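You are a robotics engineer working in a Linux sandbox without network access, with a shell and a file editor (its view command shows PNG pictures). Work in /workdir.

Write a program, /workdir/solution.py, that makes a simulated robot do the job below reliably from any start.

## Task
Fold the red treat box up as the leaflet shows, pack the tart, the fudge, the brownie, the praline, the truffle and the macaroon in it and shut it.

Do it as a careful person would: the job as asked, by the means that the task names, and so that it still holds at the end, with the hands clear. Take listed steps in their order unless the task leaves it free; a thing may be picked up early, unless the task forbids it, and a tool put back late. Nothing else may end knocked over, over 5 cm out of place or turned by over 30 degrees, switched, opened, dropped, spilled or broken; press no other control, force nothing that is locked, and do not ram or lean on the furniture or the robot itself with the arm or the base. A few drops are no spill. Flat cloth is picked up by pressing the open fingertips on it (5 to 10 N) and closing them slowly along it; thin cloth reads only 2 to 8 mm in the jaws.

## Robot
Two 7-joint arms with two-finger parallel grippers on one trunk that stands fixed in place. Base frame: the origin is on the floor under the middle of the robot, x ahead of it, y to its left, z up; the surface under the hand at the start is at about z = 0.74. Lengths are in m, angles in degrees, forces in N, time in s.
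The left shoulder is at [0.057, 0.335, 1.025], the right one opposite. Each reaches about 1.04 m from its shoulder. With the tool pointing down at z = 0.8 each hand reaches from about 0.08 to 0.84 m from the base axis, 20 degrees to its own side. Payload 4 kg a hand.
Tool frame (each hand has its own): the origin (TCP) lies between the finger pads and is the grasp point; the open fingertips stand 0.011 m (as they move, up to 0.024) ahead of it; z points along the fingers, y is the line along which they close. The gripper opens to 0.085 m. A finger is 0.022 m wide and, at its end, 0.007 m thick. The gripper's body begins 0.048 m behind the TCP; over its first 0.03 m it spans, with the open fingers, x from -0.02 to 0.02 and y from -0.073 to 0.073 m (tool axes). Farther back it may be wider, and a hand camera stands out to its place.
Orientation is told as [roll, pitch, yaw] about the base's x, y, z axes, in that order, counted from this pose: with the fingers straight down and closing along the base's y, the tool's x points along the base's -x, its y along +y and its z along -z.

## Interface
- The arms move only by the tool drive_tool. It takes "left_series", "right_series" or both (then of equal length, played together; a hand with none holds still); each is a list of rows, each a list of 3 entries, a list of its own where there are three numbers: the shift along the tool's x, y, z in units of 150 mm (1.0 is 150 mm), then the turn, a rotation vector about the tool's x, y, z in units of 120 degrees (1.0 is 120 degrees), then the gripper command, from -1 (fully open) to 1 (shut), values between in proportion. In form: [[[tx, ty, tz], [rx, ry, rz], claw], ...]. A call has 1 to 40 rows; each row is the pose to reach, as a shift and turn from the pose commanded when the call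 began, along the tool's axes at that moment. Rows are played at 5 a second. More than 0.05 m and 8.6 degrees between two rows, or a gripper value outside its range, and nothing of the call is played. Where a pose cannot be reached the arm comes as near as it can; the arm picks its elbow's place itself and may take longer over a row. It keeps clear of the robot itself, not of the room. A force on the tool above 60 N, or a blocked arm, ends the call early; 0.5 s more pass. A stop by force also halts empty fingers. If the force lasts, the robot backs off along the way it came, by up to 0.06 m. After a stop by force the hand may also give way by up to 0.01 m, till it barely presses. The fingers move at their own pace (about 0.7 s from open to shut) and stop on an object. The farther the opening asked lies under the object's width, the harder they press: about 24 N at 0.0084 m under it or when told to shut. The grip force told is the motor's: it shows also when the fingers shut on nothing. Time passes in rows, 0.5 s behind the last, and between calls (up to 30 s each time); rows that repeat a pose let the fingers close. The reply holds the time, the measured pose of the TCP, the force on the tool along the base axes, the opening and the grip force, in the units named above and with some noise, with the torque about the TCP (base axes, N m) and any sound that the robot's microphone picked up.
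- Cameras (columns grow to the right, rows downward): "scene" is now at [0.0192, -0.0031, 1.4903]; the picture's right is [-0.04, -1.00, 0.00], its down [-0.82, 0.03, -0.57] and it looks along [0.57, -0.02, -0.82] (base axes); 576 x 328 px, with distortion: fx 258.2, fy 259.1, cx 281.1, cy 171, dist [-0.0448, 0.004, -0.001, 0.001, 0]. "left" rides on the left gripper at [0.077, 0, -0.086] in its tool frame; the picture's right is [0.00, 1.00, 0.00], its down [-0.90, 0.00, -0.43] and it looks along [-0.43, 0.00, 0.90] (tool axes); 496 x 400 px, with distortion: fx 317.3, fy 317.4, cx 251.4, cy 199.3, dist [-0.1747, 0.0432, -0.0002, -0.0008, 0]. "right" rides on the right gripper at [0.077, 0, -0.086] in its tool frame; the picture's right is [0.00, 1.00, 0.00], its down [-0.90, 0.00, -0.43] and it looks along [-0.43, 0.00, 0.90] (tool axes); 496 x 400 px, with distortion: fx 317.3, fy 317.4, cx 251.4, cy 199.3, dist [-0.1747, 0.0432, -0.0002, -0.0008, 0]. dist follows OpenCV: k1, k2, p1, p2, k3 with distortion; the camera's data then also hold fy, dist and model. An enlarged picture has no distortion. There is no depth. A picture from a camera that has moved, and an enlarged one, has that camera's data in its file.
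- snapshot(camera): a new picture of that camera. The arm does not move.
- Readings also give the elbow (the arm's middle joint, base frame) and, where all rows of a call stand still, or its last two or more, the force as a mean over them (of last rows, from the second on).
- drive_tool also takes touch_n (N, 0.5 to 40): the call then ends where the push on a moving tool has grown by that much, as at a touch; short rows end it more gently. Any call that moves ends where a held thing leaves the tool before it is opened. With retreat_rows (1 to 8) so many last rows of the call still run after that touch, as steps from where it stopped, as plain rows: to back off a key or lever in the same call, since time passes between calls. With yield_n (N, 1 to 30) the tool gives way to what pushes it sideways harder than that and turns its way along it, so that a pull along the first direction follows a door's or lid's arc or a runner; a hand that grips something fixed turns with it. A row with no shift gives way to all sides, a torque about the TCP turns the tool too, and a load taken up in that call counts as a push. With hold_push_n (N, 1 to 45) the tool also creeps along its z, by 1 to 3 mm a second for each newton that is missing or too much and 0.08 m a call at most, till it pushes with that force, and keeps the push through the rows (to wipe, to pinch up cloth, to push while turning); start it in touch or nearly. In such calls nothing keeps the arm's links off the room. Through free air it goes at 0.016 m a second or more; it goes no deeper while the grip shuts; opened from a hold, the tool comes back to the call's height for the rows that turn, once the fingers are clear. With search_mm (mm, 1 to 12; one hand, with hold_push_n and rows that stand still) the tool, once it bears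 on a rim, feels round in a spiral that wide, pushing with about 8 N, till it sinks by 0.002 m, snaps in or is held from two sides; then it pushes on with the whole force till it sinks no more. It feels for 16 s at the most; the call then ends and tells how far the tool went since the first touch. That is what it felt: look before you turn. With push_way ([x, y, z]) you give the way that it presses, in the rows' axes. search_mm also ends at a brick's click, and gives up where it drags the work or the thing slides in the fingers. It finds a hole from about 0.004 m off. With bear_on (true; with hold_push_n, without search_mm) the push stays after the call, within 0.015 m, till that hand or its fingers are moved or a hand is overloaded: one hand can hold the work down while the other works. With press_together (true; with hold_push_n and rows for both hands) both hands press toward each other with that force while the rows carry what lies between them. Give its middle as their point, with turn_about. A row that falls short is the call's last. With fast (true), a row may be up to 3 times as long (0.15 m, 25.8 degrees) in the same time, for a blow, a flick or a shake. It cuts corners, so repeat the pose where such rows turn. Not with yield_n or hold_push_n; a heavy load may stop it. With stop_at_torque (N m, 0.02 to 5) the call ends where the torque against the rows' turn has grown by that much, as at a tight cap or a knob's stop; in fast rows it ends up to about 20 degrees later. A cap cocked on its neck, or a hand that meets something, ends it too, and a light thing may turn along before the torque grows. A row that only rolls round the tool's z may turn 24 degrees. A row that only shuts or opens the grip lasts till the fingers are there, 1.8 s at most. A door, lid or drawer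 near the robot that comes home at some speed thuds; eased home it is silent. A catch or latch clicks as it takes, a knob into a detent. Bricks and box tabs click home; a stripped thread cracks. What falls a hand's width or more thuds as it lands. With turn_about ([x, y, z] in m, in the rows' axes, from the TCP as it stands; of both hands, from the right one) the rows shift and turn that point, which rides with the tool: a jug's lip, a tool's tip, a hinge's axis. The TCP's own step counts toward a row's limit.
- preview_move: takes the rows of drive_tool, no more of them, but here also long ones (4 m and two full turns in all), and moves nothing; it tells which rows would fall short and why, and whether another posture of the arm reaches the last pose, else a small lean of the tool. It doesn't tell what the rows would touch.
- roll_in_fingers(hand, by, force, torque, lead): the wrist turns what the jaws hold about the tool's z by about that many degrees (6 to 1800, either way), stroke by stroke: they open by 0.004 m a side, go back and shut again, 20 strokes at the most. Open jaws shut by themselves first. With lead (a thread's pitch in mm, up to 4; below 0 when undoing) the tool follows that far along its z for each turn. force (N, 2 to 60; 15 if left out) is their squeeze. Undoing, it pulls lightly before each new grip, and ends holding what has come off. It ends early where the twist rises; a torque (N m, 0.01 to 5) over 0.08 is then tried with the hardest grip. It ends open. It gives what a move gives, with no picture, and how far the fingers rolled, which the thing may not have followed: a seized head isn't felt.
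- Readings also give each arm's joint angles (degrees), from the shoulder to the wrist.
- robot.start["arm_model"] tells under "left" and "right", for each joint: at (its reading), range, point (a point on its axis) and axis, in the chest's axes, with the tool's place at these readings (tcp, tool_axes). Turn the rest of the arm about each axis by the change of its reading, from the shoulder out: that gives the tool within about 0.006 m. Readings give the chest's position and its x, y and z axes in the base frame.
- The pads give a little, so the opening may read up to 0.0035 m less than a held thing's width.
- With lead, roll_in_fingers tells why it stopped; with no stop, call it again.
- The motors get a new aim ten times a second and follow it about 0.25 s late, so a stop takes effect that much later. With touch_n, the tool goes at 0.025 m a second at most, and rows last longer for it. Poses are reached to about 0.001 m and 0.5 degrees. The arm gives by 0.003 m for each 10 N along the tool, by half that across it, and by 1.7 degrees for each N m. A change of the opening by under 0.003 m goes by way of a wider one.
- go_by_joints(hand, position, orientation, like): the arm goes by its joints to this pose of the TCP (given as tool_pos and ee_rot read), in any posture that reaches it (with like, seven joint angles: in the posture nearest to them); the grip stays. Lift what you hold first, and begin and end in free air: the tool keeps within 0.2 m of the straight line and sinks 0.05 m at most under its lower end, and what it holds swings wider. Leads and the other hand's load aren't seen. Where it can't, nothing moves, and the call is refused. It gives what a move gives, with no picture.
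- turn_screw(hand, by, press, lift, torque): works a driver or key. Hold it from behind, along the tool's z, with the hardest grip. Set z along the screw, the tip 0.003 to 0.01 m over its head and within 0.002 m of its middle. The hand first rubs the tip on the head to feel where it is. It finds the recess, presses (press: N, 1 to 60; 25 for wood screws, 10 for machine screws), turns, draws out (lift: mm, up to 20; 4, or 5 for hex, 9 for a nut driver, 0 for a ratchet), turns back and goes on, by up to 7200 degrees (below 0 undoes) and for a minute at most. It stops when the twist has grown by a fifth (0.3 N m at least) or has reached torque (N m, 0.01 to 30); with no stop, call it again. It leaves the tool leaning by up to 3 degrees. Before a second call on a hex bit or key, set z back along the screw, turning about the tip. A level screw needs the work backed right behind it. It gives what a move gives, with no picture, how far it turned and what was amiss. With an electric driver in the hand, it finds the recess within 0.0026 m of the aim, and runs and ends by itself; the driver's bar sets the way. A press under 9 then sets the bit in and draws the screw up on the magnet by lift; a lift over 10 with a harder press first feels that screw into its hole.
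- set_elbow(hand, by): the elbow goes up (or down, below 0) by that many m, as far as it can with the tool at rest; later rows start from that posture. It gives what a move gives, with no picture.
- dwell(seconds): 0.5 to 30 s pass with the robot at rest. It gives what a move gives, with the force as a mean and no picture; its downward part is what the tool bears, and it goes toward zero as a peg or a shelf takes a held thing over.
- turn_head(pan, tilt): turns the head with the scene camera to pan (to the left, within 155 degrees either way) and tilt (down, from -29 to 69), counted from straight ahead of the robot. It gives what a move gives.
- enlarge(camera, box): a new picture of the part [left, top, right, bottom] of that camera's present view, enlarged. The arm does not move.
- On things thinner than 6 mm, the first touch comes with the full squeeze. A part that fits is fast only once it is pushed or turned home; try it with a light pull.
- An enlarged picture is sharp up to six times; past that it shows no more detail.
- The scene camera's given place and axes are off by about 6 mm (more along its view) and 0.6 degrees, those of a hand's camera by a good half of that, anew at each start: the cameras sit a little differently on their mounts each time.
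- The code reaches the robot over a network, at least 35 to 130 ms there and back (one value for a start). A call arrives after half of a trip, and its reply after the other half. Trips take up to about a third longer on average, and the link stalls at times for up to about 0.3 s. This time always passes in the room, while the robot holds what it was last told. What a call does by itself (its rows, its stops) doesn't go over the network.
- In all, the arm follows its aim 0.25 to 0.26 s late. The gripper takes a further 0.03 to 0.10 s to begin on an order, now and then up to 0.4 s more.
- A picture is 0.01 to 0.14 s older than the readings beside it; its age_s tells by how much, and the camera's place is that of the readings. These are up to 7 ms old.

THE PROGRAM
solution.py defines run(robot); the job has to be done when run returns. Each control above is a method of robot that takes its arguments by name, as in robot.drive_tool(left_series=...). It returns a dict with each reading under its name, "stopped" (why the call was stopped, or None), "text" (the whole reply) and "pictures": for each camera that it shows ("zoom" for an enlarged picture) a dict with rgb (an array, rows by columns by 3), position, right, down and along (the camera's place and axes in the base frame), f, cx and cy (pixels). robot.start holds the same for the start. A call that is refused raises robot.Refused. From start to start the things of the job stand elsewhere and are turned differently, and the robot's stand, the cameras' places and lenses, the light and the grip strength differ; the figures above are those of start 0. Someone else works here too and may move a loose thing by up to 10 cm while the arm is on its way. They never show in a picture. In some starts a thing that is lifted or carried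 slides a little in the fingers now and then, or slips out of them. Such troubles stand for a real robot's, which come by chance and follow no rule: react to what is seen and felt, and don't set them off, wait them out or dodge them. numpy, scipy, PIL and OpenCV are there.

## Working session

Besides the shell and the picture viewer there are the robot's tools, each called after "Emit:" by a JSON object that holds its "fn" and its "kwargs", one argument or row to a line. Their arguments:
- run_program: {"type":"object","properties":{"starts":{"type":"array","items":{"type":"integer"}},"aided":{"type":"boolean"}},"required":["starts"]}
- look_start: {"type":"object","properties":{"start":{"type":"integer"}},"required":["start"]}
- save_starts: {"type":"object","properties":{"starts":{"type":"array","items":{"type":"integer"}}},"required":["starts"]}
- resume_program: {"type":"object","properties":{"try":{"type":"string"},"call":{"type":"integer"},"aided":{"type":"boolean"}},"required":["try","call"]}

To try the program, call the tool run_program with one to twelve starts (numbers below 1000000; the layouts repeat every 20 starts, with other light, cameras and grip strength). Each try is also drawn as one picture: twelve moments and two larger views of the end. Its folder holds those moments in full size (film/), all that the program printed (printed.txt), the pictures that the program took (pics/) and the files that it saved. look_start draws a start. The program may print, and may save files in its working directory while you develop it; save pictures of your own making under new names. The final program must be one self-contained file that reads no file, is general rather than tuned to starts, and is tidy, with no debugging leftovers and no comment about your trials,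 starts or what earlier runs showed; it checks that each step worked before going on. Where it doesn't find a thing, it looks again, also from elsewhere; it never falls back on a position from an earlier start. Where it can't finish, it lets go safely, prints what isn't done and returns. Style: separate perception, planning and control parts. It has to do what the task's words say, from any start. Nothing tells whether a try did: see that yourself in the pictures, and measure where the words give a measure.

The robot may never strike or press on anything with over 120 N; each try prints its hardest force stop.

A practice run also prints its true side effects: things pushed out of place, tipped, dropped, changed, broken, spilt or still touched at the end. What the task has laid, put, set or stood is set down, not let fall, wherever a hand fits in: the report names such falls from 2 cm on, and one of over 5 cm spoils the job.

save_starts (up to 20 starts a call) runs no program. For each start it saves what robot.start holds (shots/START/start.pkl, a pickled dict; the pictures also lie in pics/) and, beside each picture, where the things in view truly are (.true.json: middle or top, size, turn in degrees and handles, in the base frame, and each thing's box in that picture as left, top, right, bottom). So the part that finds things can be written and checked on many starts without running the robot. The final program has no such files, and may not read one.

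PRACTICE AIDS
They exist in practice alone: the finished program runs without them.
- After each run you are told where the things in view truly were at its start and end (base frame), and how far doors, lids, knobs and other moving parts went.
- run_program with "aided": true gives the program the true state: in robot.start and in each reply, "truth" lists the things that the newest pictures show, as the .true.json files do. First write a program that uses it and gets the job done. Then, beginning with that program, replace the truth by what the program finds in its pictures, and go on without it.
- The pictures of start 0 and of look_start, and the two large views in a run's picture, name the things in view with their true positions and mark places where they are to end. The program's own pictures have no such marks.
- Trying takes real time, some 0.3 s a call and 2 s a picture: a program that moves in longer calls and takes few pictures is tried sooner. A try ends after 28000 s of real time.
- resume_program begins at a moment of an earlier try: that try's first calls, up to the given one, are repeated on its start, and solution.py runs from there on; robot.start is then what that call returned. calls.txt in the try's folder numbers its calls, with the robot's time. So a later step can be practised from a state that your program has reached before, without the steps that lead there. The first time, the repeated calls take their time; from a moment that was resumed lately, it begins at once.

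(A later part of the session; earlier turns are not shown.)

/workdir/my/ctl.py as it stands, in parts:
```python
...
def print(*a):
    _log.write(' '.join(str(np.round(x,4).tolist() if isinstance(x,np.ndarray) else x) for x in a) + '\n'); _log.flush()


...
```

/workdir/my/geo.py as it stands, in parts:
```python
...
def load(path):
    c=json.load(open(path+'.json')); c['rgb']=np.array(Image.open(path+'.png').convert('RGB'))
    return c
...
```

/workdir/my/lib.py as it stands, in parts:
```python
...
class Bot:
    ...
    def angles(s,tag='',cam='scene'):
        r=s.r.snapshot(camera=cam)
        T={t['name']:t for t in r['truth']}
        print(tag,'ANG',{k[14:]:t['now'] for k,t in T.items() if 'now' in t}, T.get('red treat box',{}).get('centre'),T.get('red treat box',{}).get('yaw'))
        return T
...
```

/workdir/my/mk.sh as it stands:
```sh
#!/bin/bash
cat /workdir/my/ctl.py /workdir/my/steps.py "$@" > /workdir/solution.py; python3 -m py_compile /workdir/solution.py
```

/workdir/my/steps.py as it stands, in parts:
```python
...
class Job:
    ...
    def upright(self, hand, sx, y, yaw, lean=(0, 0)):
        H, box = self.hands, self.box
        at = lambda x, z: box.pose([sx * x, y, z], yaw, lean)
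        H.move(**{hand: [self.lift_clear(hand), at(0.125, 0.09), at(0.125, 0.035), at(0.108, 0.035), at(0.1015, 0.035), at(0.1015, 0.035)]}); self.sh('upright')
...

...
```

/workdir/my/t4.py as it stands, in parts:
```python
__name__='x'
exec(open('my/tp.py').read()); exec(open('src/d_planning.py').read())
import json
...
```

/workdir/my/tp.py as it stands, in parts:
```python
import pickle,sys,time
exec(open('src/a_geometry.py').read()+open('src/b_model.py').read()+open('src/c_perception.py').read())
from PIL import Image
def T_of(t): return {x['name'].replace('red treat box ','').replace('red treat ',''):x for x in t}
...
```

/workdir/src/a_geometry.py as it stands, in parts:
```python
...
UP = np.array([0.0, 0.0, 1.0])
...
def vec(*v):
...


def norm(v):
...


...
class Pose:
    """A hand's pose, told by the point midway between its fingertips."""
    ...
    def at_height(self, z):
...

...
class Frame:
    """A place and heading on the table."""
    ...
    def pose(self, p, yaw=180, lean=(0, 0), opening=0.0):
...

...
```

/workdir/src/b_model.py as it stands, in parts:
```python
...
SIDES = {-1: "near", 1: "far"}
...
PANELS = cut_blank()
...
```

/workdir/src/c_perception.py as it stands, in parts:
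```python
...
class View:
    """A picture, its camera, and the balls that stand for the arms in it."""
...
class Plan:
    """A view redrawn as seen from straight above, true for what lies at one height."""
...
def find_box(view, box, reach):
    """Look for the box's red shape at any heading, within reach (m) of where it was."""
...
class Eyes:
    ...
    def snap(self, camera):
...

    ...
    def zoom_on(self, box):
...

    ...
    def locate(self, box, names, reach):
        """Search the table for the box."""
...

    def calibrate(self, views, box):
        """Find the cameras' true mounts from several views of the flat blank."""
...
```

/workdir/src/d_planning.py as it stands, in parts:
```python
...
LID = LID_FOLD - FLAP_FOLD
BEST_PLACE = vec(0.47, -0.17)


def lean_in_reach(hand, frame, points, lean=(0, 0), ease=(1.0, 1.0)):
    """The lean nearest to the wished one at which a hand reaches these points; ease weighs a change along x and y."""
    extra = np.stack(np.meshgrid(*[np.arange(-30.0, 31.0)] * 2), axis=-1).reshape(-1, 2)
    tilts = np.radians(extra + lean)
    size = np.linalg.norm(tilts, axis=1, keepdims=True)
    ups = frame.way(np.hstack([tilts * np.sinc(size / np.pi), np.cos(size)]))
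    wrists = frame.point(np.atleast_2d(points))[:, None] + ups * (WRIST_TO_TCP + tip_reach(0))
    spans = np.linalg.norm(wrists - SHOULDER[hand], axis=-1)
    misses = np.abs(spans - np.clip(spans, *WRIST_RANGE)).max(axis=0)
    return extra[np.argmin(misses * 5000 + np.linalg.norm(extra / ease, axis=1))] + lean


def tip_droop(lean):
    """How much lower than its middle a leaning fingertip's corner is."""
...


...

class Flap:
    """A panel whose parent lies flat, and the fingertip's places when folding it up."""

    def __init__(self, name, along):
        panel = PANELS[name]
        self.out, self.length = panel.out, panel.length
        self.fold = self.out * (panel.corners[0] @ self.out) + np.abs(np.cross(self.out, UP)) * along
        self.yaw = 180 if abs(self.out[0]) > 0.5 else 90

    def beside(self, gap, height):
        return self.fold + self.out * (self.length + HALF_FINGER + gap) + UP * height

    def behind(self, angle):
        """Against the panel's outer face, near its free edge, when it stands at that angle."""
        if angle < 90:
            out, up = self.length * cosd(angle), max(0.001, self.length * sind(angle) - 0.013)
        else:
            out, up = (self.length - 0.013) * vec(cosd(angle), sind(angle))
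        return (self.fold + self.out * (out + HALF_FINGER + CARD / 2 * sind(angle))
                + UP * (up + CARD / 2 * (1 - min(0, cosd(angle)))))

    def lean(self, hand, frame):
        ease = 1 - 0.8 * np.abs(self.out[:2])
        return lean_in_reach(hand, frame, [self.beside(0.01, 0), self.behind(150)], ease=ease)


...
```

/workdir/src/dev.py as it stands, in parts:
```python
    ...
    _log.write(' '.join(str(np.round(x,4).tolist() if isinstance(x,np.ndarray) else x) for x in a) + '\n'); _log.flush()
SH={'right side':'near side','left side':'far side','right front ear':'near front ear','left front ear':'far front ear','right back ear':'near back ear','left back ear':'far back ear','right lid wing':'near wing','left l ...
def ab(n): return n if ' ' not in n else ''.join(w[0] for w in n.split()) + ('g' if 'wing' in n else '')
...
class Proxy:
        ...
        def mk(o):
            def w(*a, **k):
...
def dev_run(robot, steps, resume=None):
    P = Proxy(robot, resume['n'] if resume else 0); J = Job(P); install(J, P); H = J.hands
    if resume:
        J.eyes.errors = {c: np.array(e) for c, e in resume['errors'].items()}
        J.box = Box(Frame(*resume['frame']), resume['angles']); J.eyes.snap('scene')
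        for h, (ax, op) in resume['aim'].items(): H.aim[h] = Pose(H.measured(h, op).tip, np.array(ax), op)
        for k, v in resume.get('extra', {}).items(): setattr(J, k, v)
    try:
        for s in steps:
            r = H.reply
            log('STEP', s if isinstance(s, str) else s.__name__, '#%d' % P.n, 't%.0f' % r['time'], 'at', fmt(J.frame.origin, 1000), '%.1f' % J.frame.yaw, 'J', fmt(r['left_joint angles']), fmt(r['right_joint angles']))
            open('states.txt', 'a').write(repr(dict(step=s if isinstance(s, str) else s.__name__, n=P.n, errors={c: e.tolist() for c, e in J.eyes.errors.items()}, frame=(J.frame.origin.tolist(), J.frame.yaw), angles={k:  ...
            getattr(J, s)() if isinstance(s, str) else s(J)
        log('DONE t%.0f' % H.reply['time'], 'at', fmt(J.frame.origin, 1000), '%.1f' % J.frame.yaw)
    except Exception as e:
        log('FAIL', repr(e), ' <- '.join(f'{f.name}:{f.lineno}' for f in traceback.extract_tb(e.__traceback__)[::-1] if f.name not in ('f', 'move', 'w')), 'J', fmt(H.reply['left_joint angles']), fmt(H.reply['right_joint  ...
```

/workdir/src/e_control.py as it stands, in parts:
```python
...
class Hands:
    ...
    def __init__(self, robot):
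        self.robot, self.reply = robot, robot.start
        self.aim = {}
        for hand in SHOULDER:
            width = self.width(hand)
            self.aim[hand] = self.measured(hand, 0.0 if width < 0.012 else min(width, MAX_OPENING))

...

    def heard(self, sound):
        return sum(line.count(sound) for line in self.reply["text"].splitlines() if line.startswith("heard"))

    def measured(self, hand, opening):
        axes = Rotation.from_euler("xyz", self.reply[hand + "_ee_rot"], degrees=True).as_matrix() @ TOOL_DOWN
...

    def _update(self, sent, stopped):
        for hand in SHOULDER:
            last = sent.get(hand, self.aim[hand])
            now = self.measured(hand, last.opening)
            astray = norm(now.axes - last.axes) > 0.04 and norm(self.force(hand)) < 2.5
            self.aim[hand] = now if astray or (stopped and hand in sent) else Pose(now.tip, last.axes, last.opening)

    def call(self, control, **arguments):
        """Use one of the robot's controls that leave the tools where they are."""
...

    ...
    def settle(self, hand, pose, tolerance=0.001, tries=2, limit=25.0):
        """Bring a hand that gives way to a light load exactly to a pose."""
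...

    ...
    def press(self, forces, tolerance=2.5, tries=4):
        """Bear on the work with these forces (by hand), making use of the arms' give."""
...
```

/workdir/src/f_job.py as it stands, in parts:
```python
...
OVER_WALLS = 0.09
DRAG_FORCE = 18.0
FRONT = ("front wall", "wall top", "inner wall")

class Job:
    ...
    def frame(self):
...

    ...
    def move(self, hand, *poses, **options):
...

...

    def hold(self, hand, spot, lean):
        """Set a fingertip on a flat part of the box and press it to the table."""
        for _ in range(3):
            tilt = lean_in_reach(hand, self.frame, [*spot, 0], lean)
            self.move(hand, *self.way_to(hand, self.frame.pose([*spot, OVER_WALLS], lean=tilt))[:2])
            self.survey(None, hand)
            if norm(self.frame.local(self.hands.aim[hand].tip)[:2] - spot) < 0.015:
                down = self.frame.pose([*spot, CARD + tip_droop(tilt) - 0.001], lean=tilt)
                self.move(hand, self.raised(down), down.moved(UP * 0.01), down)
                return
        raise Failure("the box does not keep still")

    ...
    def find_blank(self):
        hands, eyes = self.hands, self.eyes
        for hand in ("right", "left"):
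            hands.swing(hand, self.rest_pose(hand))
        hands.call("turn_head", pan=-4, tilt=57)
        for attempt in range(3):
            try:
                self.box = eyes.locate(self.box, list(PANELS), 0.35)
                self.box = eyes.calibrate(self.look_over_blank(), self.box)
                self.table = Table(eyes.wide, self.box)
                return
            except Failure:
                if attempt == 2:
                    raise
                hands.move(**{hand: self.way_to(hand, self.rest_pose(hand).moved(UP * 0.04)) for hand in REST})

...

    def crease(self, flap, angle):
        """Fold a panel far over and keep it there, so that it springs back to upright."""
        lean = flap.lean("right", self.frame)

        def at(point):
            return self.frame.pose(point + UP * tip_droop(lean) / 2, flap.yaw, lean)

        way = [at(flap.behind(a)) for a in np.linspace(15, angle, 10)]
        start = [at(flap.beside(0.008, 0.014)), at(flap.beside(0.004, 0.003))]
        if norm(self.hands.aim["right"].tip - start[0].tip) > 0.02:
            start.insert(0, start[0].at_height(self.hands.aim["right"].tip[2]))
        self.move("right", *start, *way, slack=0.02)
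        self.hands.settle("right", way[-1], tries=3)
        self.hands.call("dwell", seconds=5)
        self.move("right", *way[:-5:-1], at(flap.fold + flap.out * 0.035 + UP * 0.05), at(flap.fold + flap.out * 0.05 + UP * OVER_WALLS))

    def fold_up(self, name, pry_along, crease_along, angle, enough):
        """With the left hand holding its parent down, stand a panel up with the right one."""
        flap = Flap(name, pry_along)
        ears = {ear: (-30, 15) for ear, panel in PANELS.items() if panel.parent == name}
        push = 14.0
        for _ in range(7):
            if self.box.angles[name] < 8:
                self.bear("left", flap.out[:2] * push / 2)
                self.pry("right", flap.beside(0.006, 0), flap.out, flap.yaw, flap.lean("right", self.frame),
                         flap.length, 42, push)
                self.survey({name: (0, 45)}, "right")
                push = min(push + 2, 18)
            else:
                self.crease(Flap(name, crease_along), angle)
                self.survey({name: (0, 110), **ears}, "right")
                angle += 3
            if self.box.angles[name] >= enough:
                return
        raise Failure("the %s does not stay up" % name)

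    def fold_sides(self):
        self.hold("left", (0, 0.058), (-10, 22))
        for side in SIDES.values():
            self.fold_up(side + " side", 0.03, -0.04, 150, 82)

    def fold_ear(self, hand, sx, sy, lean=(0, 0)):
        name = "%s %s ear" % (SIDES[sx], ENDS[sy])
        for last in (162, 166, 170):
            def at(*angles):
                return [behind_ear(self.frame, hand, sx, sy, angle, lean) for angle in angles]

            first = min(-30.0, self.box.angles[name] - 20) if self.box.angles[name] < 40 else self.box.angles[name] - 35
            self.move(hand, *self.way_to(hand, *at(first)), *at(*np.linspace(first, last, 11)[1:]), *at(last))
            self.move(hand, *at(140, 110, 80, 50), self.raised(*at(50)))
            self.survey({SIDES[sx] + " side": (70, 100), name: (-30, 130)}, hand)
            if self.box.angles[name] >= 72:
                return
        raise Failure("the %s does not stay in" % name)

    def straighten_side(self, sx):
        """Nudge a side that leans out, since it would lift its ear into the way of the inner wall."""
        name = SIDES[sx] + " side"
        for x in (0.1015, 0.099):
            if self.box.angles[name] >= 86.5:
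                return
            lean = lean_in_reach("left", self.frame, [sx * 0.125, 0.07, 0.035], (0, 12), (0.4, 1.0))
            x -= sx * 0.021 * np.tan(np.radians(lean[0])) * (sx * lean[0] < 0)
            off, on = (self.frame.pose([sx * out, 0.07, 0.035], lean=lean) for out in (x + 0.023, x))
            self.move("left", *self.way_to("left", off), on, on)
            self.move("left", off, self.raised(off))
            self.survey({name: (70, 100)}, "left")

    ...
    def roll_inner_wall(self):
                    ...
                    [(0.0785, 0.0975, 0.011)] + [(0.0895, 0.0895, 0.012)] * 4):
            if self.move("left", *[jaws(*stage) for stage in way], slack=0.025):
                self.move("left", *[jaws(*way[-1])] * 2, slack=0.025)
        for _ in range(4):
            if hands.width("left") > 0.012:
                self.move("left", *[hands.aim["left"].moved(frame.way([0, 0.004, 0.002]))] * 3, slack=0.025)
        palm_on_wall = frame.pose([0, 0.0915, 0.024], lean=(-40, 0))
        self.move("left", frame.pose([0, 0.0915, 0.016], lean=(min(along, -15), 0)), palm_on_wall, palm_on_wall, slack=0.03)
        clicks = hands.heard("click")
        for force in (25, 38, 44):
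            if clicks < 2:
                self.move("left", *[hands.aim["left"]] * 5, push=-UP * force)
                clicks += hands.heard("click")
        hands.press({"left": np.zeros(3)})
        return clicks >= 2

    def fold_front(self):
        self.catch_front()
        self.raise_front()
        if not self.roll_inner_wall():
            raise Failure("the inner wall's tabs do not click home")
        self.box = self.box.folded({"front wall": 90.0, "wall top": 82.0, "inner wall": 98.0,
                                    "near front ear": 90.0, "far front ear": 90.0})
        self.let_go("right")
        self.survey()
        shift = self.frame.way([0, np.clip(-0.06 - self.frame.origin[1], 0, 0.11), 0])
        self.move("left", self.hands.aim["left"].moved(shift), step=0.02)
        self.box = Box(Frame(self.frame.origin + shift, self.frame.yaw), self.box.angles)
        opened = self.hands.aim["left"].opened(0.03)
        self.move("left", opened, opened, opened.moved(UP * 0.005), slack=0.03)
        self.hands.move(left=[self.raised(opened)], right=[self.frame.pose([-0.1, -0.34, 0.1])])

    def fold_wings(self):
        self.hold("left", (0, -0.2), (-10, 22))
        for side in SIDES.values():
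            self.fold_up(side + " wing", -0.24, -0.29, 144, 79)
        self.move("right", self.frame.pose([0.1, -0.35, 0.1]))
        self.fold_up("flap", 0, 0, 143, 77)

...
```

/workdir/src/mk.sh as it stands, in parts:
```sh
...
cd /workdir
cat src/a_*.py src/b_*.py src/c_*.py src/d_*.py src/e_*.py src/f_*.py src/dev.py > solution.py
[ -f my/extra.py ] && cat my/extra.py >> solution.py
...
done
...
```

```bash
cd /workdir; python3 - <<'E'
def sub(p,a,b,n=1):
    s=open(p).read(); assert a in s,(p,a); open(p,'w').write(s.replace(a,b) if n==0 else s.replace(a,b,n))
f='src/f_job.py'; d='src/d_planning.py'; e='src/e_control.py'; c='src/c_perception.py'
# first fit with the camera's mount free
sub(f,'''                self.box = eyes.locate(self.box, list(PANELS), 0.35)
''','''                self.box = find_box(eyes.snap("scene"), self.box, 0.35)
                self.box = eyes.calibrate([eyes.zoom_on(self.box)], self.box)
''')
# clicks are counted all along
sub(e,'''    def heard(self, sound):
        return sum(line.count(sound) for line in self.reply["text"].splitlines() if line.startswith("heard"))

''','')
sub(e,"        self.aim = {}\n","        self.aim, self.clicks = {}, 0\n")
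sub(e,'''    def _update(self, sent, stopped):
''','''    def _update(self, sent, stopped):
        self.clicks += sum(line.count("click") for line in self.reply["text"].splitlines() if line.startswith("heard"))
''')
sub(f,'''        clicks = hands.heard("click")
        for force in (25, 38, 44):
            if clicks < 2:
                self.move("left", *[hands.aim["left"]] * 5, push=-UP * force)
                clicks += hands.heard("click")
        hands.press({"left": np.zeros(3)})
        return clicks >= 2
''','''        for force in (30, 40, 46):
            if hands.clicks < 2:
                self.move("left", *[hands.aim["left"]] * 6, push=-UP * force)
        hands.press({"left": np.zeros(3)})
        return hands.clicks >= 2
''')
# leans
sub(d,'''def lean_in_reach(hand, frame, points, lean=(0, 0), ease=(1.0, 1.0)):
    """The lean nearest to the wished one at which a hand reaches these points; ease weighs a change along x and y."""
''','''def lean_in_reach(hand, frame, points, lean=(0, 0), ease=(1.0, 1.0), others=()):
    """The lean nearest to the wished one at which a hand reaches these points and keeps off the other hand's poses.

    ease weighs a change along x and y.
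    """
''')
sub(d,'''    return extra[np.argmin(misses * 5000''','''    for other in others:
        misses += np.maximum(WRISTS_APART - np.linalg.norm(wrists - other.wrist, axis=-1), 0).max(axis=0) / 5
    return extra[np.argmin(misses * 5000''')
sub(d,"BEST_PLACE = vec(0.47, -0.17)\n","BEST_PLACE = vec(0.47, -0.17)\nWRISTS_APART = 0.2\n")
sub(d,'''    def lean(self, hand, frame):
        ease = 1 - 0.8 * np.abs(self.out[:2])
        return lean_in_reach(hand, frame, [self.beside(0.01, 0), self.behind(150)], ease=ease)
''','''    def lean(self, frame, points, wish=(0, 0)):
        return lean_in_reach("right", frame, points, wish, ease=1 - 0.8 * np.abs(self.out[:2]))

    def creasing(self, frame, angle):
        """The right hand's way under the raised panel and over with it."""
        points = [self.beside(0.008, 0.014), self.beside(0.004, 0.003)] + [self.behind(a) for a in np.linspace(15, angle, 10)]
        way, lean = [], vec(0, 0)
        for point in points:
            lean = self.lean(frame, [point], 0.7 * lean) if way[1:] else self.lean(frame, points[:2])
            way.append(frame.pose(point + UP * tip_droop(lean) / 2, self.yaw, lean))
        return way
''')
s=open(f).read()
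a=s.index("    def crease(self"); b=s.index("    def fold_up(self")
s=s[:a]+'''    def crease(self, flap, angle):
        """Fold a panel far over and keep it there, so that it springs back to upright."""
        way, start = flap.creasing(self.frame, angle), self.hands.aim["right"]
        self.move("right", *([way[0].at_height(start.tip[2])] if norm(start.tip - way[0].tip) > 0.02 else []), *way, slack=0.02)
        self.hands.settle("right", way[-1], tries=4)
        self.hands.call("dwell", seconds=5)
        off = [Pose(self.frame.point(flap.fold + flap.out * out + UP * up), way[6].axes) for out, up in ((0.035, 0.05), (0.05, OVER_WALLS))]
        self.move("right", *way[:-5:-1], *off)

'''+s[b:]
open(f,'w').write(s)
sub(f,'''flap.yaw, flap.lean("right", self.frame),
                         flap.length, 42, push)''','''flap.yaw,
                         flap.lean(self.frame, [flap.beside(0.01, 0), flap.behind(45)]), flap.length, 42, push)''')
sub(f,"def hold(self, hand, spot, lean):","def hold(self, hand, spot, lean, others=()):")
sub(f,"[*spot, 0], lean)\n            self.move(hand, *self.way_to","[*spot, 0], lean, others=others)\n            self.move(hand, *self.way_to")
sub(f,'''        self.hold("left", (0, 0.058), (-10, 22))
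        for side in SIDES.values():
            self.fold_up(side + " side", 0.03, -0.04, 150, 82)''','''        self.hold("left", (0, 0.058), (-10, 22), Flap("near side", 0.03).creasing(self.frame, 30)
                  + Flap("near side", -0.04).creasing(self.frame, 150))
        for side in SIDES.values():
            self.fold_up(side + " side", 0.03, -0.04, 154, 84)''')
sub(f,'''self.hold("left", (0, -0.2), (-10, 22))''','''self.hold("left", (0, -0.2), (-10, 22), Flap("near wing", -0.24).creasing(self.frame, 145))''')
sub(f,"ears = {ear: (-30, 15)","ears = {ear: (-40, 15)")
sub(f,"name: (-30, 130)}","name: (-40, 130)}")
sub(f,"if self.box.angles[name] >= 86.5:","if self.box.angles[name] >= 88:")
v='src/dev.py'
sub(v,"for h, (ax, op) in resume['aim'].items()","for h, (ax, op) in resume.get('aim', {}).items()")
sub(v,"        for s in steps:\n","        for s in steps + ['END']:\n")
sub(v,"            getattr(J, s)() if","            if s != 'END': getattr(J, s)() if")
import ast
st=ast.literal_eval(open('runs/042_start17/states.txt').readline())
st.update(step='END',n=142,frame=([.496,-.068,st['frame'][0][2]],-.3)); st.pop('aim')
st['angles'].update({'front wall':90.,'wall top':80.,'inner wall':100.,'near front ear':90.,'far front ear':90.,'near side':89.,'far side':89.})
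open('runs/042_start17/states.txt','a').write(repr(st)+'\n')
E
cat > my/t5.py <<'E'
exec(open('src/a_geometry.py').read()+open('src/b_model.py').read()); exec(open('src/d_planning.py').read())
for o in ((.385,-.27),(.39,-.16),(.415,-.2),(.47,-.17),(.58,-.3)):
    f=Frame([*o,.74],0); w=Flap("near side",-.04).creasing(f,154)
    print(o,[np.round(np.degrees(np.arcsin(-p.axes[:2,2]))).tolist() for p in w[::2]], lean_in_reach('left',f,[0,.058,0],(-10,22),others=w+Flap("near side",.03).creasing(f,30)),end=' | ')
    f=Frame([o[0],o[1]+min(.11,-.06-o[1]),.74],0); print(Flap("near wing",-.24).lean(f,[[-.155,-.24,0]]),lean_in_reach('left',f,[0,-.2,0],(-10,22),others=Flap("near wing", -0.24).creasing(f,145)))
E
python3 my/t5.py; src/mk.sh "['fold_wings','raise_back','shut_lid']" END 042_start17; tail -2 runs/042_start17/calls.txt
```

```text
(0.385, -0.27) [[1.0, 30.0], [1.0, 29.0], [0.0, 25.0], [0.0, 17.0], [0.0, 8.0], [0.0, 4.0]] [ 3. 31.] | [  2. -19.] [-10.  26.]
(0.39, -0.16) [[-0.0, 9.0], [-0.0, 7.0], [-0.0, 4.0], [-0.0, 2.0], [-0.0, 1.0], [-0.0, 1.0]] [-8. 24.] | [ 2. 24.] [ 8. 31.]
(0.415, -0.2) [[-0.0, 11.0], [-0.0, 10.0], [-0.0, 5.0], [-0.0, 2.0], [-0.0, 1.0], [-0.0, 1.0]] [-8. 24.] | [ 1. 25.] [ 8. 30.]
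(0.47, -0.17) [[-0.0, -0.0], [-0.0, -0.0], [-0.0, -0.0], [-0.0, -0.0], [-0.0, -0.0], [-0.0, -0.0]] [-8. 24.] | [0. 0.] [-10.  27.]
(0.58, -0.3) [[-0.0, -0.0], [-0.0, -0.0], [-0.0, -0.0], [-0.0, -0.0], [-0.0, -0.0], [-0.0, -0.0]] [-8. 24.] | [0. 0.] [-18.  30.]
resume 042_start17 call 142 t 213.1
141 211.5 s drive_tool
142 213.1 s drive_tool
```

```bash
cd /workdir; python3 - <<'E'
def sub(p,a,b,n=1):
    s=open(p).read(); assert a in s,(p,a); open(p,'w').write(s.replace(a,b,n))
sub('src/f_job.py','''        shift = self.frame.way([0, np.clip(-0.06 - self.frame.origin[1], 0, 0.11), 0])
''','''        shift = slide_forward(self.frame)
''')
sub('src/d_planning.py','''class Flap:''','''def slide_forward(frame):
    """The shift that brings the lid within the left hand's reach; it stays on the strip that the front flaps covered."""
    wished = np.interp(frame.origin[0], [0.39, 0.50], [-0.20, -0.06])
    return frame.way([0, np.clip(wished - frame.origin[1], 0, 0.11), 0])


class Flap:''')
E
src/mk.sh "['fold_wings','raise_back','shut_lid']" END 042_start17
```

```text
resume 042_start17 call 142 t 213.1
```

Emit:
{"fn": "resume_program", "kwargs": {
  "try": "042_start17",
  "call": 142,
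  "aided": true
}}

```text
start 17: the program ran to its end; ended at 388 s after 105 calls; force stops 0; side effects: none; picture: runs/043_start17/film.png
truly, at the start (base frame, m): red treat box middle [0.527, -0.206, 0.741], turned -180.0 degrees; tart middle [0.404, 0.087, 0.749], turned 153.0 degrees; red treat box inside top [0.527, -0.208, 0.743], turned -180.0 degrees; fudge middle [0.56, 0.177, 0.749], turned -145.0 degrees; brownie middle [0.401, 0.225, 0.749], turned -163.0 degrees; praline middle [0.539, 0.277, 0.748], turned 130.0 degrees; truffle middle [0.619, 0.058, 0.753], turned -115.0 degrees; macaroon middle [0.625, 0.31, 0.752], turned 7.0 degrees; red treat box front wall middle [0.527, -0.082, 0.741], turned to -0.0 degrees (shut 90.0, open 0.0); red treat box wall top middle [0.527, -0.051, 0.741], turned to -0.0 degrees (shut 90.0, open 0.0); red treat box right side middle [0.408, -0.207, 0.741], turned to 0.0 degrees (shut 90.0, open 0.0); red treat box right front ear middle [0.408, -0.084, 0.741], turned to -0.0 degrees (shut 90.0, open 0.0); red treat box left side middle [0.647, -0.206, 0.741], turned to 0.0 degrees (shut 90.0, open 0.0); red treat box inner wall middle [0.526, -0.021, 0.741], turned to -0.0 degrees (shut 90.0, open 0.0); red treat box left front ear middle [0.646, -0.083, 0.741], turned to -0.0 degrees (shut 90.0, open 0.0); red treat box back wall middle [0.528, -0.331, 0.741], turned to -0.0 degrees (shut 90.0, open 0.0)
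truly, at the end (base frame, m): red treat box middle [0.497, -0.067, 0.741], turned -180.0 degrees; tart middle [0.404, 0.087, 0.749], turned 153.0 degrees; red treat box inside top [0.497, -0.068, 0.743], turned -180.0 degrees; fudge middle [0.56, 0.177, 0.749], turned -145.0 degrees; brownie middle [0.401, 0.225, 0.749], turned -163.0 degrees; praline middle [0.539, 0.277, 0.748], turned 130.0 degrees; truffle middle [0.619, 0.058, 0.753], turned -115.0 degrees; macaroon middle [0.625, 0.31, 0.752], turned 7.0 degrees; red treat box wall top middle [0.496, 0.027, 0.797], turned to 78.0 degrees (shut 90.0, open 0.0); red treat box front wall middle [0.496, 0.03, 0.769], turned to 89.6 degrees (shut 90.0, open 0.0); red treat box inner wall middle [0.496, 0.023, 0.771], turned to 101.1 degrees (shut 90.0, open 0.0); red treat box lid flap middle [0.496, 0.02, 0.767], turned to 88.6 degrees (shut 90.0, open 0.0); red treat box left front ear middle [0.559, 0.027, 0.769], turned to 89.6 degrees (shut 90.0, open 0.0); red treat box right side middle [0.405, -0.067, 0.769], turned to 89.5 degrees (shut 90.0, open 0.0); red treat box right lid wing middle [0.409, -0.069, 0.771], turned to 88.1 degrees (shut 90.0, open 0.0); red treat box lid middle [0.497, -0.071, 0.793], turned to 91.7 degrees (shut 90.0, open 0.0)
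truly, parts that move: red treat box front wall turns from 90 (shut) to 0 (open) degrees: -0 at the start, -0 to 90.9 on the way, 89.6 at the end; red treat box wall top turns from 90 (shut) to 0 (open) degrees: -0 at the start, -0.1 to 79.9 on the way, 78 at the end; red treat box right side turns from 90 (shut) to 0 (open) degrees: 0 at the start, 0 to 89.5 on the way, 89.5 at the end; red treat box right front ear turns from 90 (shut) to 0 (open) degrees: -0 at the start, -0 to 94.6 on the way, 89.7 at the end; red treat box left side turns from 90 (shut) to 0 (open) degrees: 0 at the start, 0 to 89.5 on the way, 89.5 at the end; red treat box inner wall turns from 90 (shut) to 0 (open) degrees: -0 at the start, -0 to 123.3 on the way, 101.1 at the end; red treat box left front ear turns from 90 (shut) to 0 (open) degrees: -0 at the start, -0 to 93.4 on the way, 89.6 at the end; red treat box back wall turns from 90 (shut) to 0 (open) degrees: -0 at the start, -0.1 to 90.5 on the way, 90.4 at the end
```

```bash
cd /workdir; cat runs/043_start17/log.txt | sed -E 's/(fbe|ffe|nbe|nfe|fw|iw|wt|ns|fs)=[-0-9\/?]* //g' | grep -vE "^  (press|touch|hold|bear|let_go)" | cut -c1-170
```

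```text
STEP fold_wings #143 t213 at 496,-68,740 -0.3 J 86,43,47,120,34,2,-87 -42,26,-37,120,23,42,-10
SV1 #146 moved(1,0,-0.1) err(-1,-0,0.4) ag 0.83/314 pics 2 cpu 0.4
  pry #152 t226 L(-1,-199,5)F(5,1,29) R(-149,-240,5)F(0,1,0) | box(-1,-0,0)
  pry #154 t229 L(-1,-199,5)F(5,1,29) R(-145,-241,-0)F(-13,0,10) | box(-1,-0,0)
  pry #155 t231 L(-1,-199,5)F(5,1,30) R(-133,-242,31)F(-13,-2,5) | nwg=42 box(-1,-0,0)
  pry #156 t233 L(-1,-199,5)F(5,2,29) R(-143,-241,26)F(1,-0,1) | nwg=17 box(-1,-0,0)
SV2 #158 moved(-0,-1,0.1) err(-0,1,0.3) nwg=17 ag 0.86/204 pics 2 cpu 0.5
  crease #159 t237 L(-1,-198,5)F(6,1,29) R(-73,-289,24)F(-3,0,4) | nwg=139 box(-0,1,0)
  settle #160 t238 L(-1,-198,5)F(6,1,29) R(-73,-289,22)F(-4,-1,3) | nwg=143 box(-0,1,0)
  settle #161 t239 L(-1,-198,5)F(6,2,28) R(-72,-290,22)F(-3,1,3) | nwg=144 box(-0,1,0)
  crease #162 t244 L(-1,-198,5)F(5,1,30) R(-72,-290,22)F(-3,2,2) | nwg=144 box(-0,1,0)
  crease #163 t246 L(-1,-198,5)F(5,2,29) R(-135,-291,89)F(0,0,-1) | nwg=85 box(-0,1,0)
SV3 #165 moved(0,-0,0.1) err(-1,1,0.2) nwg=84 ag 0.90/270 pics 2 cpu 0.9
  pry #170 t255 L(-1,-198,5)F(-6,0,31) R(150,-241,6)F(-1,-0,0) | nwg=85 box(-1,1,0)
  pry #172 t258 L(-1,-198,5)F(-6,0,31) R(145,-240,1)F(13,2,-0) | fwg=1 nwg=85 box(-1,1,0)
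  pry #173 t260 L(-1,-198,5)F(-5,-1,31) R(131,-240,33)F(10,1,3) | fwg=46 nwg=85 box(-1,1,0)
  pry #174 t261 L(-1,-198,5)F(-7,-0,31) R(146,-241,23)F(-0,-1,-0) | fwg=19 nwg=85 box(-1,1,0)
SV4 #176 moved(0,0,0.0) err(-1,0,0.1) fwg=19 nwg=85 ag 0.89/297 pics 2 cpu 0.5
  crease #177 t265 L(-1,-199,5)F(-7,0,31) R(74,-290,26)F(2,0,5) | fwg=135 nwg=85 box(-1,0,0)
  settle #178 t266 L(-1,-199,5)F(-6,-1,30) R(72,-290,22)F(1,1,5) | fwg=143 nwg=85 box(-1,0,0)
  crease #179 t272 L(-1,-199,5)F(-5,-0,30) R(71,-290,22)F(1,1,5) | fwg=144 nwg=85 box(-1,0,0)
  crease #180 t274 L(-1,-199,5)F(-5,-1,30) R(135,-290,88)F(0,-1,-0) | fwg=84 nwg=85 box(-1,0,0)
SV5 #182 moved(0,-0,-0.0) err(-1,1,0.2) fwg=85 nwg=85 ag 0.91/316 pics 2 cpu 0.7
  fold_wings #183 t276 L(-1,-198,5)F(-6,1,31) R(100,-350,100)F(0,-0,1) | fwg=84 nwg=85 box(-1,1,0)
  pry #187 t283 L(-1,-198,5)F(-2,6,31) R(1,-398,5)F(-0,0,-0) | fwg=84 nwg=85 box(-1,1,0)
  pry #189 t286 L(-1,-198,5)F(-1,5,31) R(1,-392,-0)F(0,-14,3) | fwg=84 nwg=85 box(-1,1,0)
  pry #190 t288 L(-1,-198,5)F(-1,6,31) R(1,-379,33)F(-2,-10,6) | fwg=84 flap=45 nwg=85 box(-1,1,0)
  pry #191 t289 L(-1,-198,5)F(-1,5,30) R(1,-392,24)F(-0,-0,-0) | fwg=84 flap=18 nwg=85 box(-1,1,0)
SV6 #193 moved(0,0,-0.1) err(-1,0,0.2) fwg=83 flap=18 nwg=85 ag 0.89/291 pics 2 cpu 0.6
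  crease #194 t293 L(-1,-199,5)F(-1,5,30) R(1,-322,25)F(1,-1,4) | fwg=84 flap=137 nwg=85 box(-1,0,0)
  settle #195 t294 L(-1,-199,5)F(-1,5,30) R(-0,-319,22)F(1,-1,3) | fwg=84 flap=144 nwg=85 box(-1,0,0)
  settle #196 t295 L(-1,-199,5)F(-0,5,31) R(-1,-320,22)F(1,-1,3) | fwg=84 flap=143 nwg=85 box(-1,0,0)
  settle #197 t296 L(-1,-199,5)F(-1,5,30) R(-1,-321,23)F(-0,-1,2) | fwg=84 flap=140 nwg=85 box(-1,0,0)
  settle #198 t297 L(-1,-199,5)F(0,5,30) R(1,-320,23)F(-1,-3,1) | fwg=84 flap=141 nwg=85 box(-1,0,0)
  crease #199 t302 L(-1,-199,5)F(-0,5,30) R(1,-320,23)F(1,-2,1) | fwg=84 flap=142 nwg=85 box(-1,0,0)
  crease #200 t305 L(-1,-199,5)F(-1,5,30) R(-0,-384,89)F(-0,0,0) | fwg=84 flap=83 nwg=85 box(-1,0,0)
SV7 #202 moved(0,0,0.1) err(-1,0,0.2) fwg=84 flap=83 nwg=84 ag 0.90/311 pics 2 cpu 0.8
STEP raise_back #202 t305 at 497,-68,740 -0.2 J 39,59,-19,77,14,17,-57 -23,33,-10,101,7,46,-81
SV8 #209 moved(-0,-1,0.1) err(-1,1,0.1) fwg=84 flap=84 nwg=84 ag 0.89/387 pics 2 cpu 0.4
  raise_back #214 t324 L(0,21,3)F(-1,-0,21) R(0,-339,24)F(-0,0,0)w40 | fwg=84 flap=83 nwg=85 box(-1,1,0)
  raise_back #215 t326 L(0,21,3)F(-1,1,20) R(-1,-337,23)F(-1,2,1)w3 | fwg=84 flap=81 nwg=85 box(-1,1,0)
  raise_back #216 t329 L(1,21,3)F(-0,0,19) R(0,-200,222)F(-1,-1,-0)w3 | fwg=84 flap=71 lid=13 nwg=85 box(0,1,0)
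  raise_back #217 t333 L(1,21,3)F(-0,-1,21) R(1,-200,222)F(-0,-2,3)w3 | fwg=84 flap=71 lid=13 nwg=85 box(0,1,0)
  raise_back #218 t335 L(1,21,3)F(-1,1,20) R(1,-295,141)F(-2,-3,1)w3 | fwg=84 flap=77 lid=3 nwg=85 box(0,1,0)
  raise_back #219 t336 L(1,21,3)F(-1,-1,21) R(-0,-277,181)F(-0,-0,0)w40 | bw=14 flap=78 lid=-2 nwg=85 box(0,1,0)
  raise_back #220 t339 L(1,21,3)F(0,1,21) R(-0,-390,121)F(-0,0,0) | bw=14 flap=78 lid=-2 nwg=85 box(0,1,0)
SV9 #222 moved(1,0,0.1) err(-0,1,-0.0) bw=13 fwg=85? flap=78 lid=-0 nwg=84 ag 0.90/366 pics 2 cpu 0.8
  raise_back #223 t342 L(0,21,3)F(-0,-0,20) R(-0,-366,19)F(1,1,0) | bw=14 flap=78 lid=-2 box(-0,1,-0)
  raise_back #224 t344 L(0,21,3)F(-0,-0,20) R(-1,-92,216)F(-1,-1,1) | bw=86 fwg=84 flap=78 lid=10 nwg=85 box(-0,1,-0)
  raise_back #225 t348 L(0,21,3)F(0,-1,21) R(-1,-93,216)F(-0,-1,-0) | bw=86 fwg=84 flap=78 lid=10 nwg=85 box(-0,1,-0)
  raise_back #226 t351 L(0,21,3)F(0,-0,20) R(1,-388,60)F(1,-0,0) | bw=31 flap=78 box(-0,1,-0)
SV10 #228 moved(0,0,0.0) err(-0,1,-0.1) bw=30 fwg=84 flap=78 lid=1 nwg=84? ag 0.91/301 pics 2 cpu 0.8
STEP shut_lid #230 t356 at 497,-69,740 0.1 J 18,44,-26,86,9,44,-42 -46,52,-18,85,-16,66,-48
SV11 #231 moved(0,0,0.0) err(-0,1,-0.1) bw=30 fwg=84 flap=79 lid=1 nwg=85? ag 0.89/303 pics 1 cpu 0.5
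  shut_lid #232 t358 L(0,106,41)F(0,-0,-0) R(0,-389,60)F(-0,-1,-1) | fwg=84 flap=78 nwg=85 box(-0,1,-0)
  shut_lid #233 t361 L(0,106,41)F(-0,2,1) R(-0,-66,135)F(-0,-2,1) | bw=90 fwg=84 flap=78 lid=24 nwg=85 box(-0,1,-0)
  shut_lid #234 t364 L(0,105,41)F(-0,0,-0) R(-0,-52,81)F(0,0,3) | bw=90 fwg=87 flap=78 lid=63 nwg=87 box(-0,1,-0)
SV12 #235 moved(0,-1,0.2) err(-1,1,-0.3) bw=92 fwg=84/87 flap=80/78 lid=63 nwg=85/87 ag 0.86/147 pics 1 cpu 0.5
  shut_lid #236 t367 L(-1,86,66)F(1,2,-1) R(-1,-52,82)F(-0,-2,5) | bw=90 flap=93 lid=61 box(-1,1,-0)
  shut_lid #237 t369 L(-0,87,66)F(1,2,-2) R(0,-49,73)F(-2,-3,10) | bw=90 flap=115 lid=75 box(-1,1,-0)
  shut_lid #238 t370 L(-1,160,81)F(-1,-0,0) R(1,-48,71)F(1,-2,4) | bw=90 fwg=88 flap=97 lid=79 box(-1,1,-0)
  shut_lid #239 t371 L(-0,159,81)F(1,0,1) R(0,-47,67)F(1,-2,5) | bw=90 fwg=88 flap=94 lid=84 box(-1,2,-0)
  shut_lid #241 t375 L(-0,160,81)F(0,1,0) R(-1,53,74)F(-1,0,0) | fwg=88 flap=93 lid=86 nwg=88 box(-1,2,-0)
  shut_lid #242 t377 L(-0,160,81)F(-0,0,-1) R(-1,53,59)F(-1,-0,4) | fwg=88 flap=89 lid=92 nwg=88 box(-1,2,-0)
  shut_lid #243 t382 L(-0,160,81)F(0,1,0) R(-1,53,59)F(-1,-1,6) | fwg=88 flap=89 lid=92 nwg=88 box(-1,2,-0)
  shut_lid #246 t388 L(-96,360,270)F(0,-1,0) R(-139,-480,270)F(-1,-1,-0) | flap=89 lid=92 nwg=88 box(-1,2,-0)
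SV13 #247 moved(-0,2,0.1) err(-0,1,-0.4) bw=91? fwg=84? flap=82/89 lid=62/92 nwg=85/88 ag 0.71/179 pics 1 cpu 0.4
STEP END #247 t388 at 497,-68,740 0.4 J -27,9,-38,102,6,72,-13 -69,14,-41,96,10,73,26
DONE t388 at 497,-68,740 0.4
```

View /workdir/runs/043_start17/film.png

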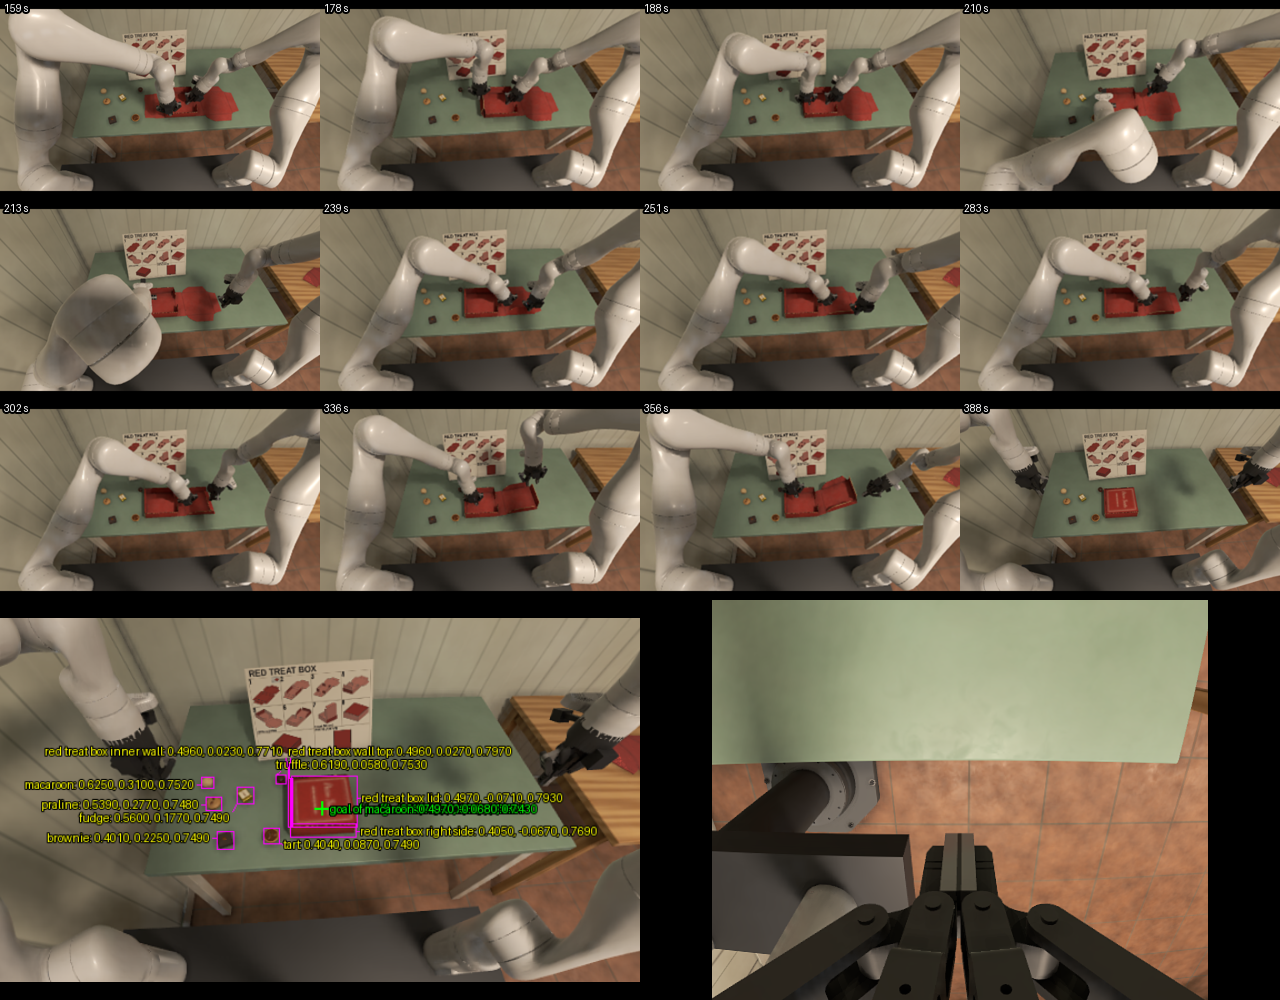

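```bash
cd /workdir
cat > my/t6.py <<'E'
__name__='x'
exec(open('my/tp.py').read())
import json
N=('tart','fudge','brownie','praline','truffle','macaroon'); tiles=[]; F={n:[] for n in N}
for s in range(20):
    st=pickle.load(open(f'shots/{s}/start.pkl','rb'))
    for cam in ('scene','left'):
        T=T_of(json.load(open(f'shots/{s}/pics/000_{cam}.true.json'))['things'])
        v=View(cam,st['pictures'][cam],[],np.zeros(6)); row=[]
        for n in N:
            if n not in T: row.append(np.zeros((90,90,3),np.uint8)); continue
            c=np.array(T[n]['centre'])
            if s==0 and cam=='scene': print(n,T[n])
            p=Plan(v,c[:2]-.045,c[:2]+.0449,c[2],.001); row.append(p.rgb[::-1,::-1].astype(np.uint8))
        if cam=='left' and sum(n in T for n in N)>=4: tiles.append(np.vstack(row))
print(len(tiles))
Image.fromarray(np.hstack(tiles[:13])).save('my/m1.png')
E
python3 my/t6.py
```

```text
tart {'name': 'tart', 'centre': [0.471, 0.069, 0.749], 'size': [0.048, 0.047, 0.018], 'yaw': 100.0, 'tilt': 0, 'foot_top_z': [0.74, 0.758], 'box': [248, 178, 262, 192]}
fudge {'name': 'fudge', 'centre': [0.694, 0.139, 0.749], 'size': [0.048, 0.034, 0.018], 'yaw': 10.0, 'tilt': 0, 'foot_top_z': [0.74, 0.758], 'box': [232, 130, 243, 143]}
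brownie {'name': 'brownie', 'centre': [0.454, 0.295, 0.749], 'size': [0.042, 0.042, 0.018], 'yaw': 28.0, 'tilt': 0, 'foot_top_z': [0.74, 0.758], 'box': [178, 184, 195, 201]}
praline {'name': 'praline', 'centre': [0.533, 0.162, 0.748], 'size': [0.048, 0.047, 0.017], 'yaw': 84.0, 'tilt': 0, 'foot_top_z': [0.74, 0.757], 'box': [222, 166, 235, 178]}
truffle {'name': 'truffle', 'centre': [0.615, 0.271, 0.753], 'size': [0.033, 0.032, 0.026], 'yaw': 146.0, 'tilt': 0, 'foot_top_z': [0.74, 0.766], 'box': [196, 149, 205, 158]}
macaroon {'name': 'macaroon', 'centre': [0.462, 0.179, 0.752], 'size': [0.041, 0.04, 0.025], 'yaw': 62.0, 'tilt': 0, 'foot_top_z': [0.74, 0.765], 'box': [215, 184, 228, 195]}
20
```

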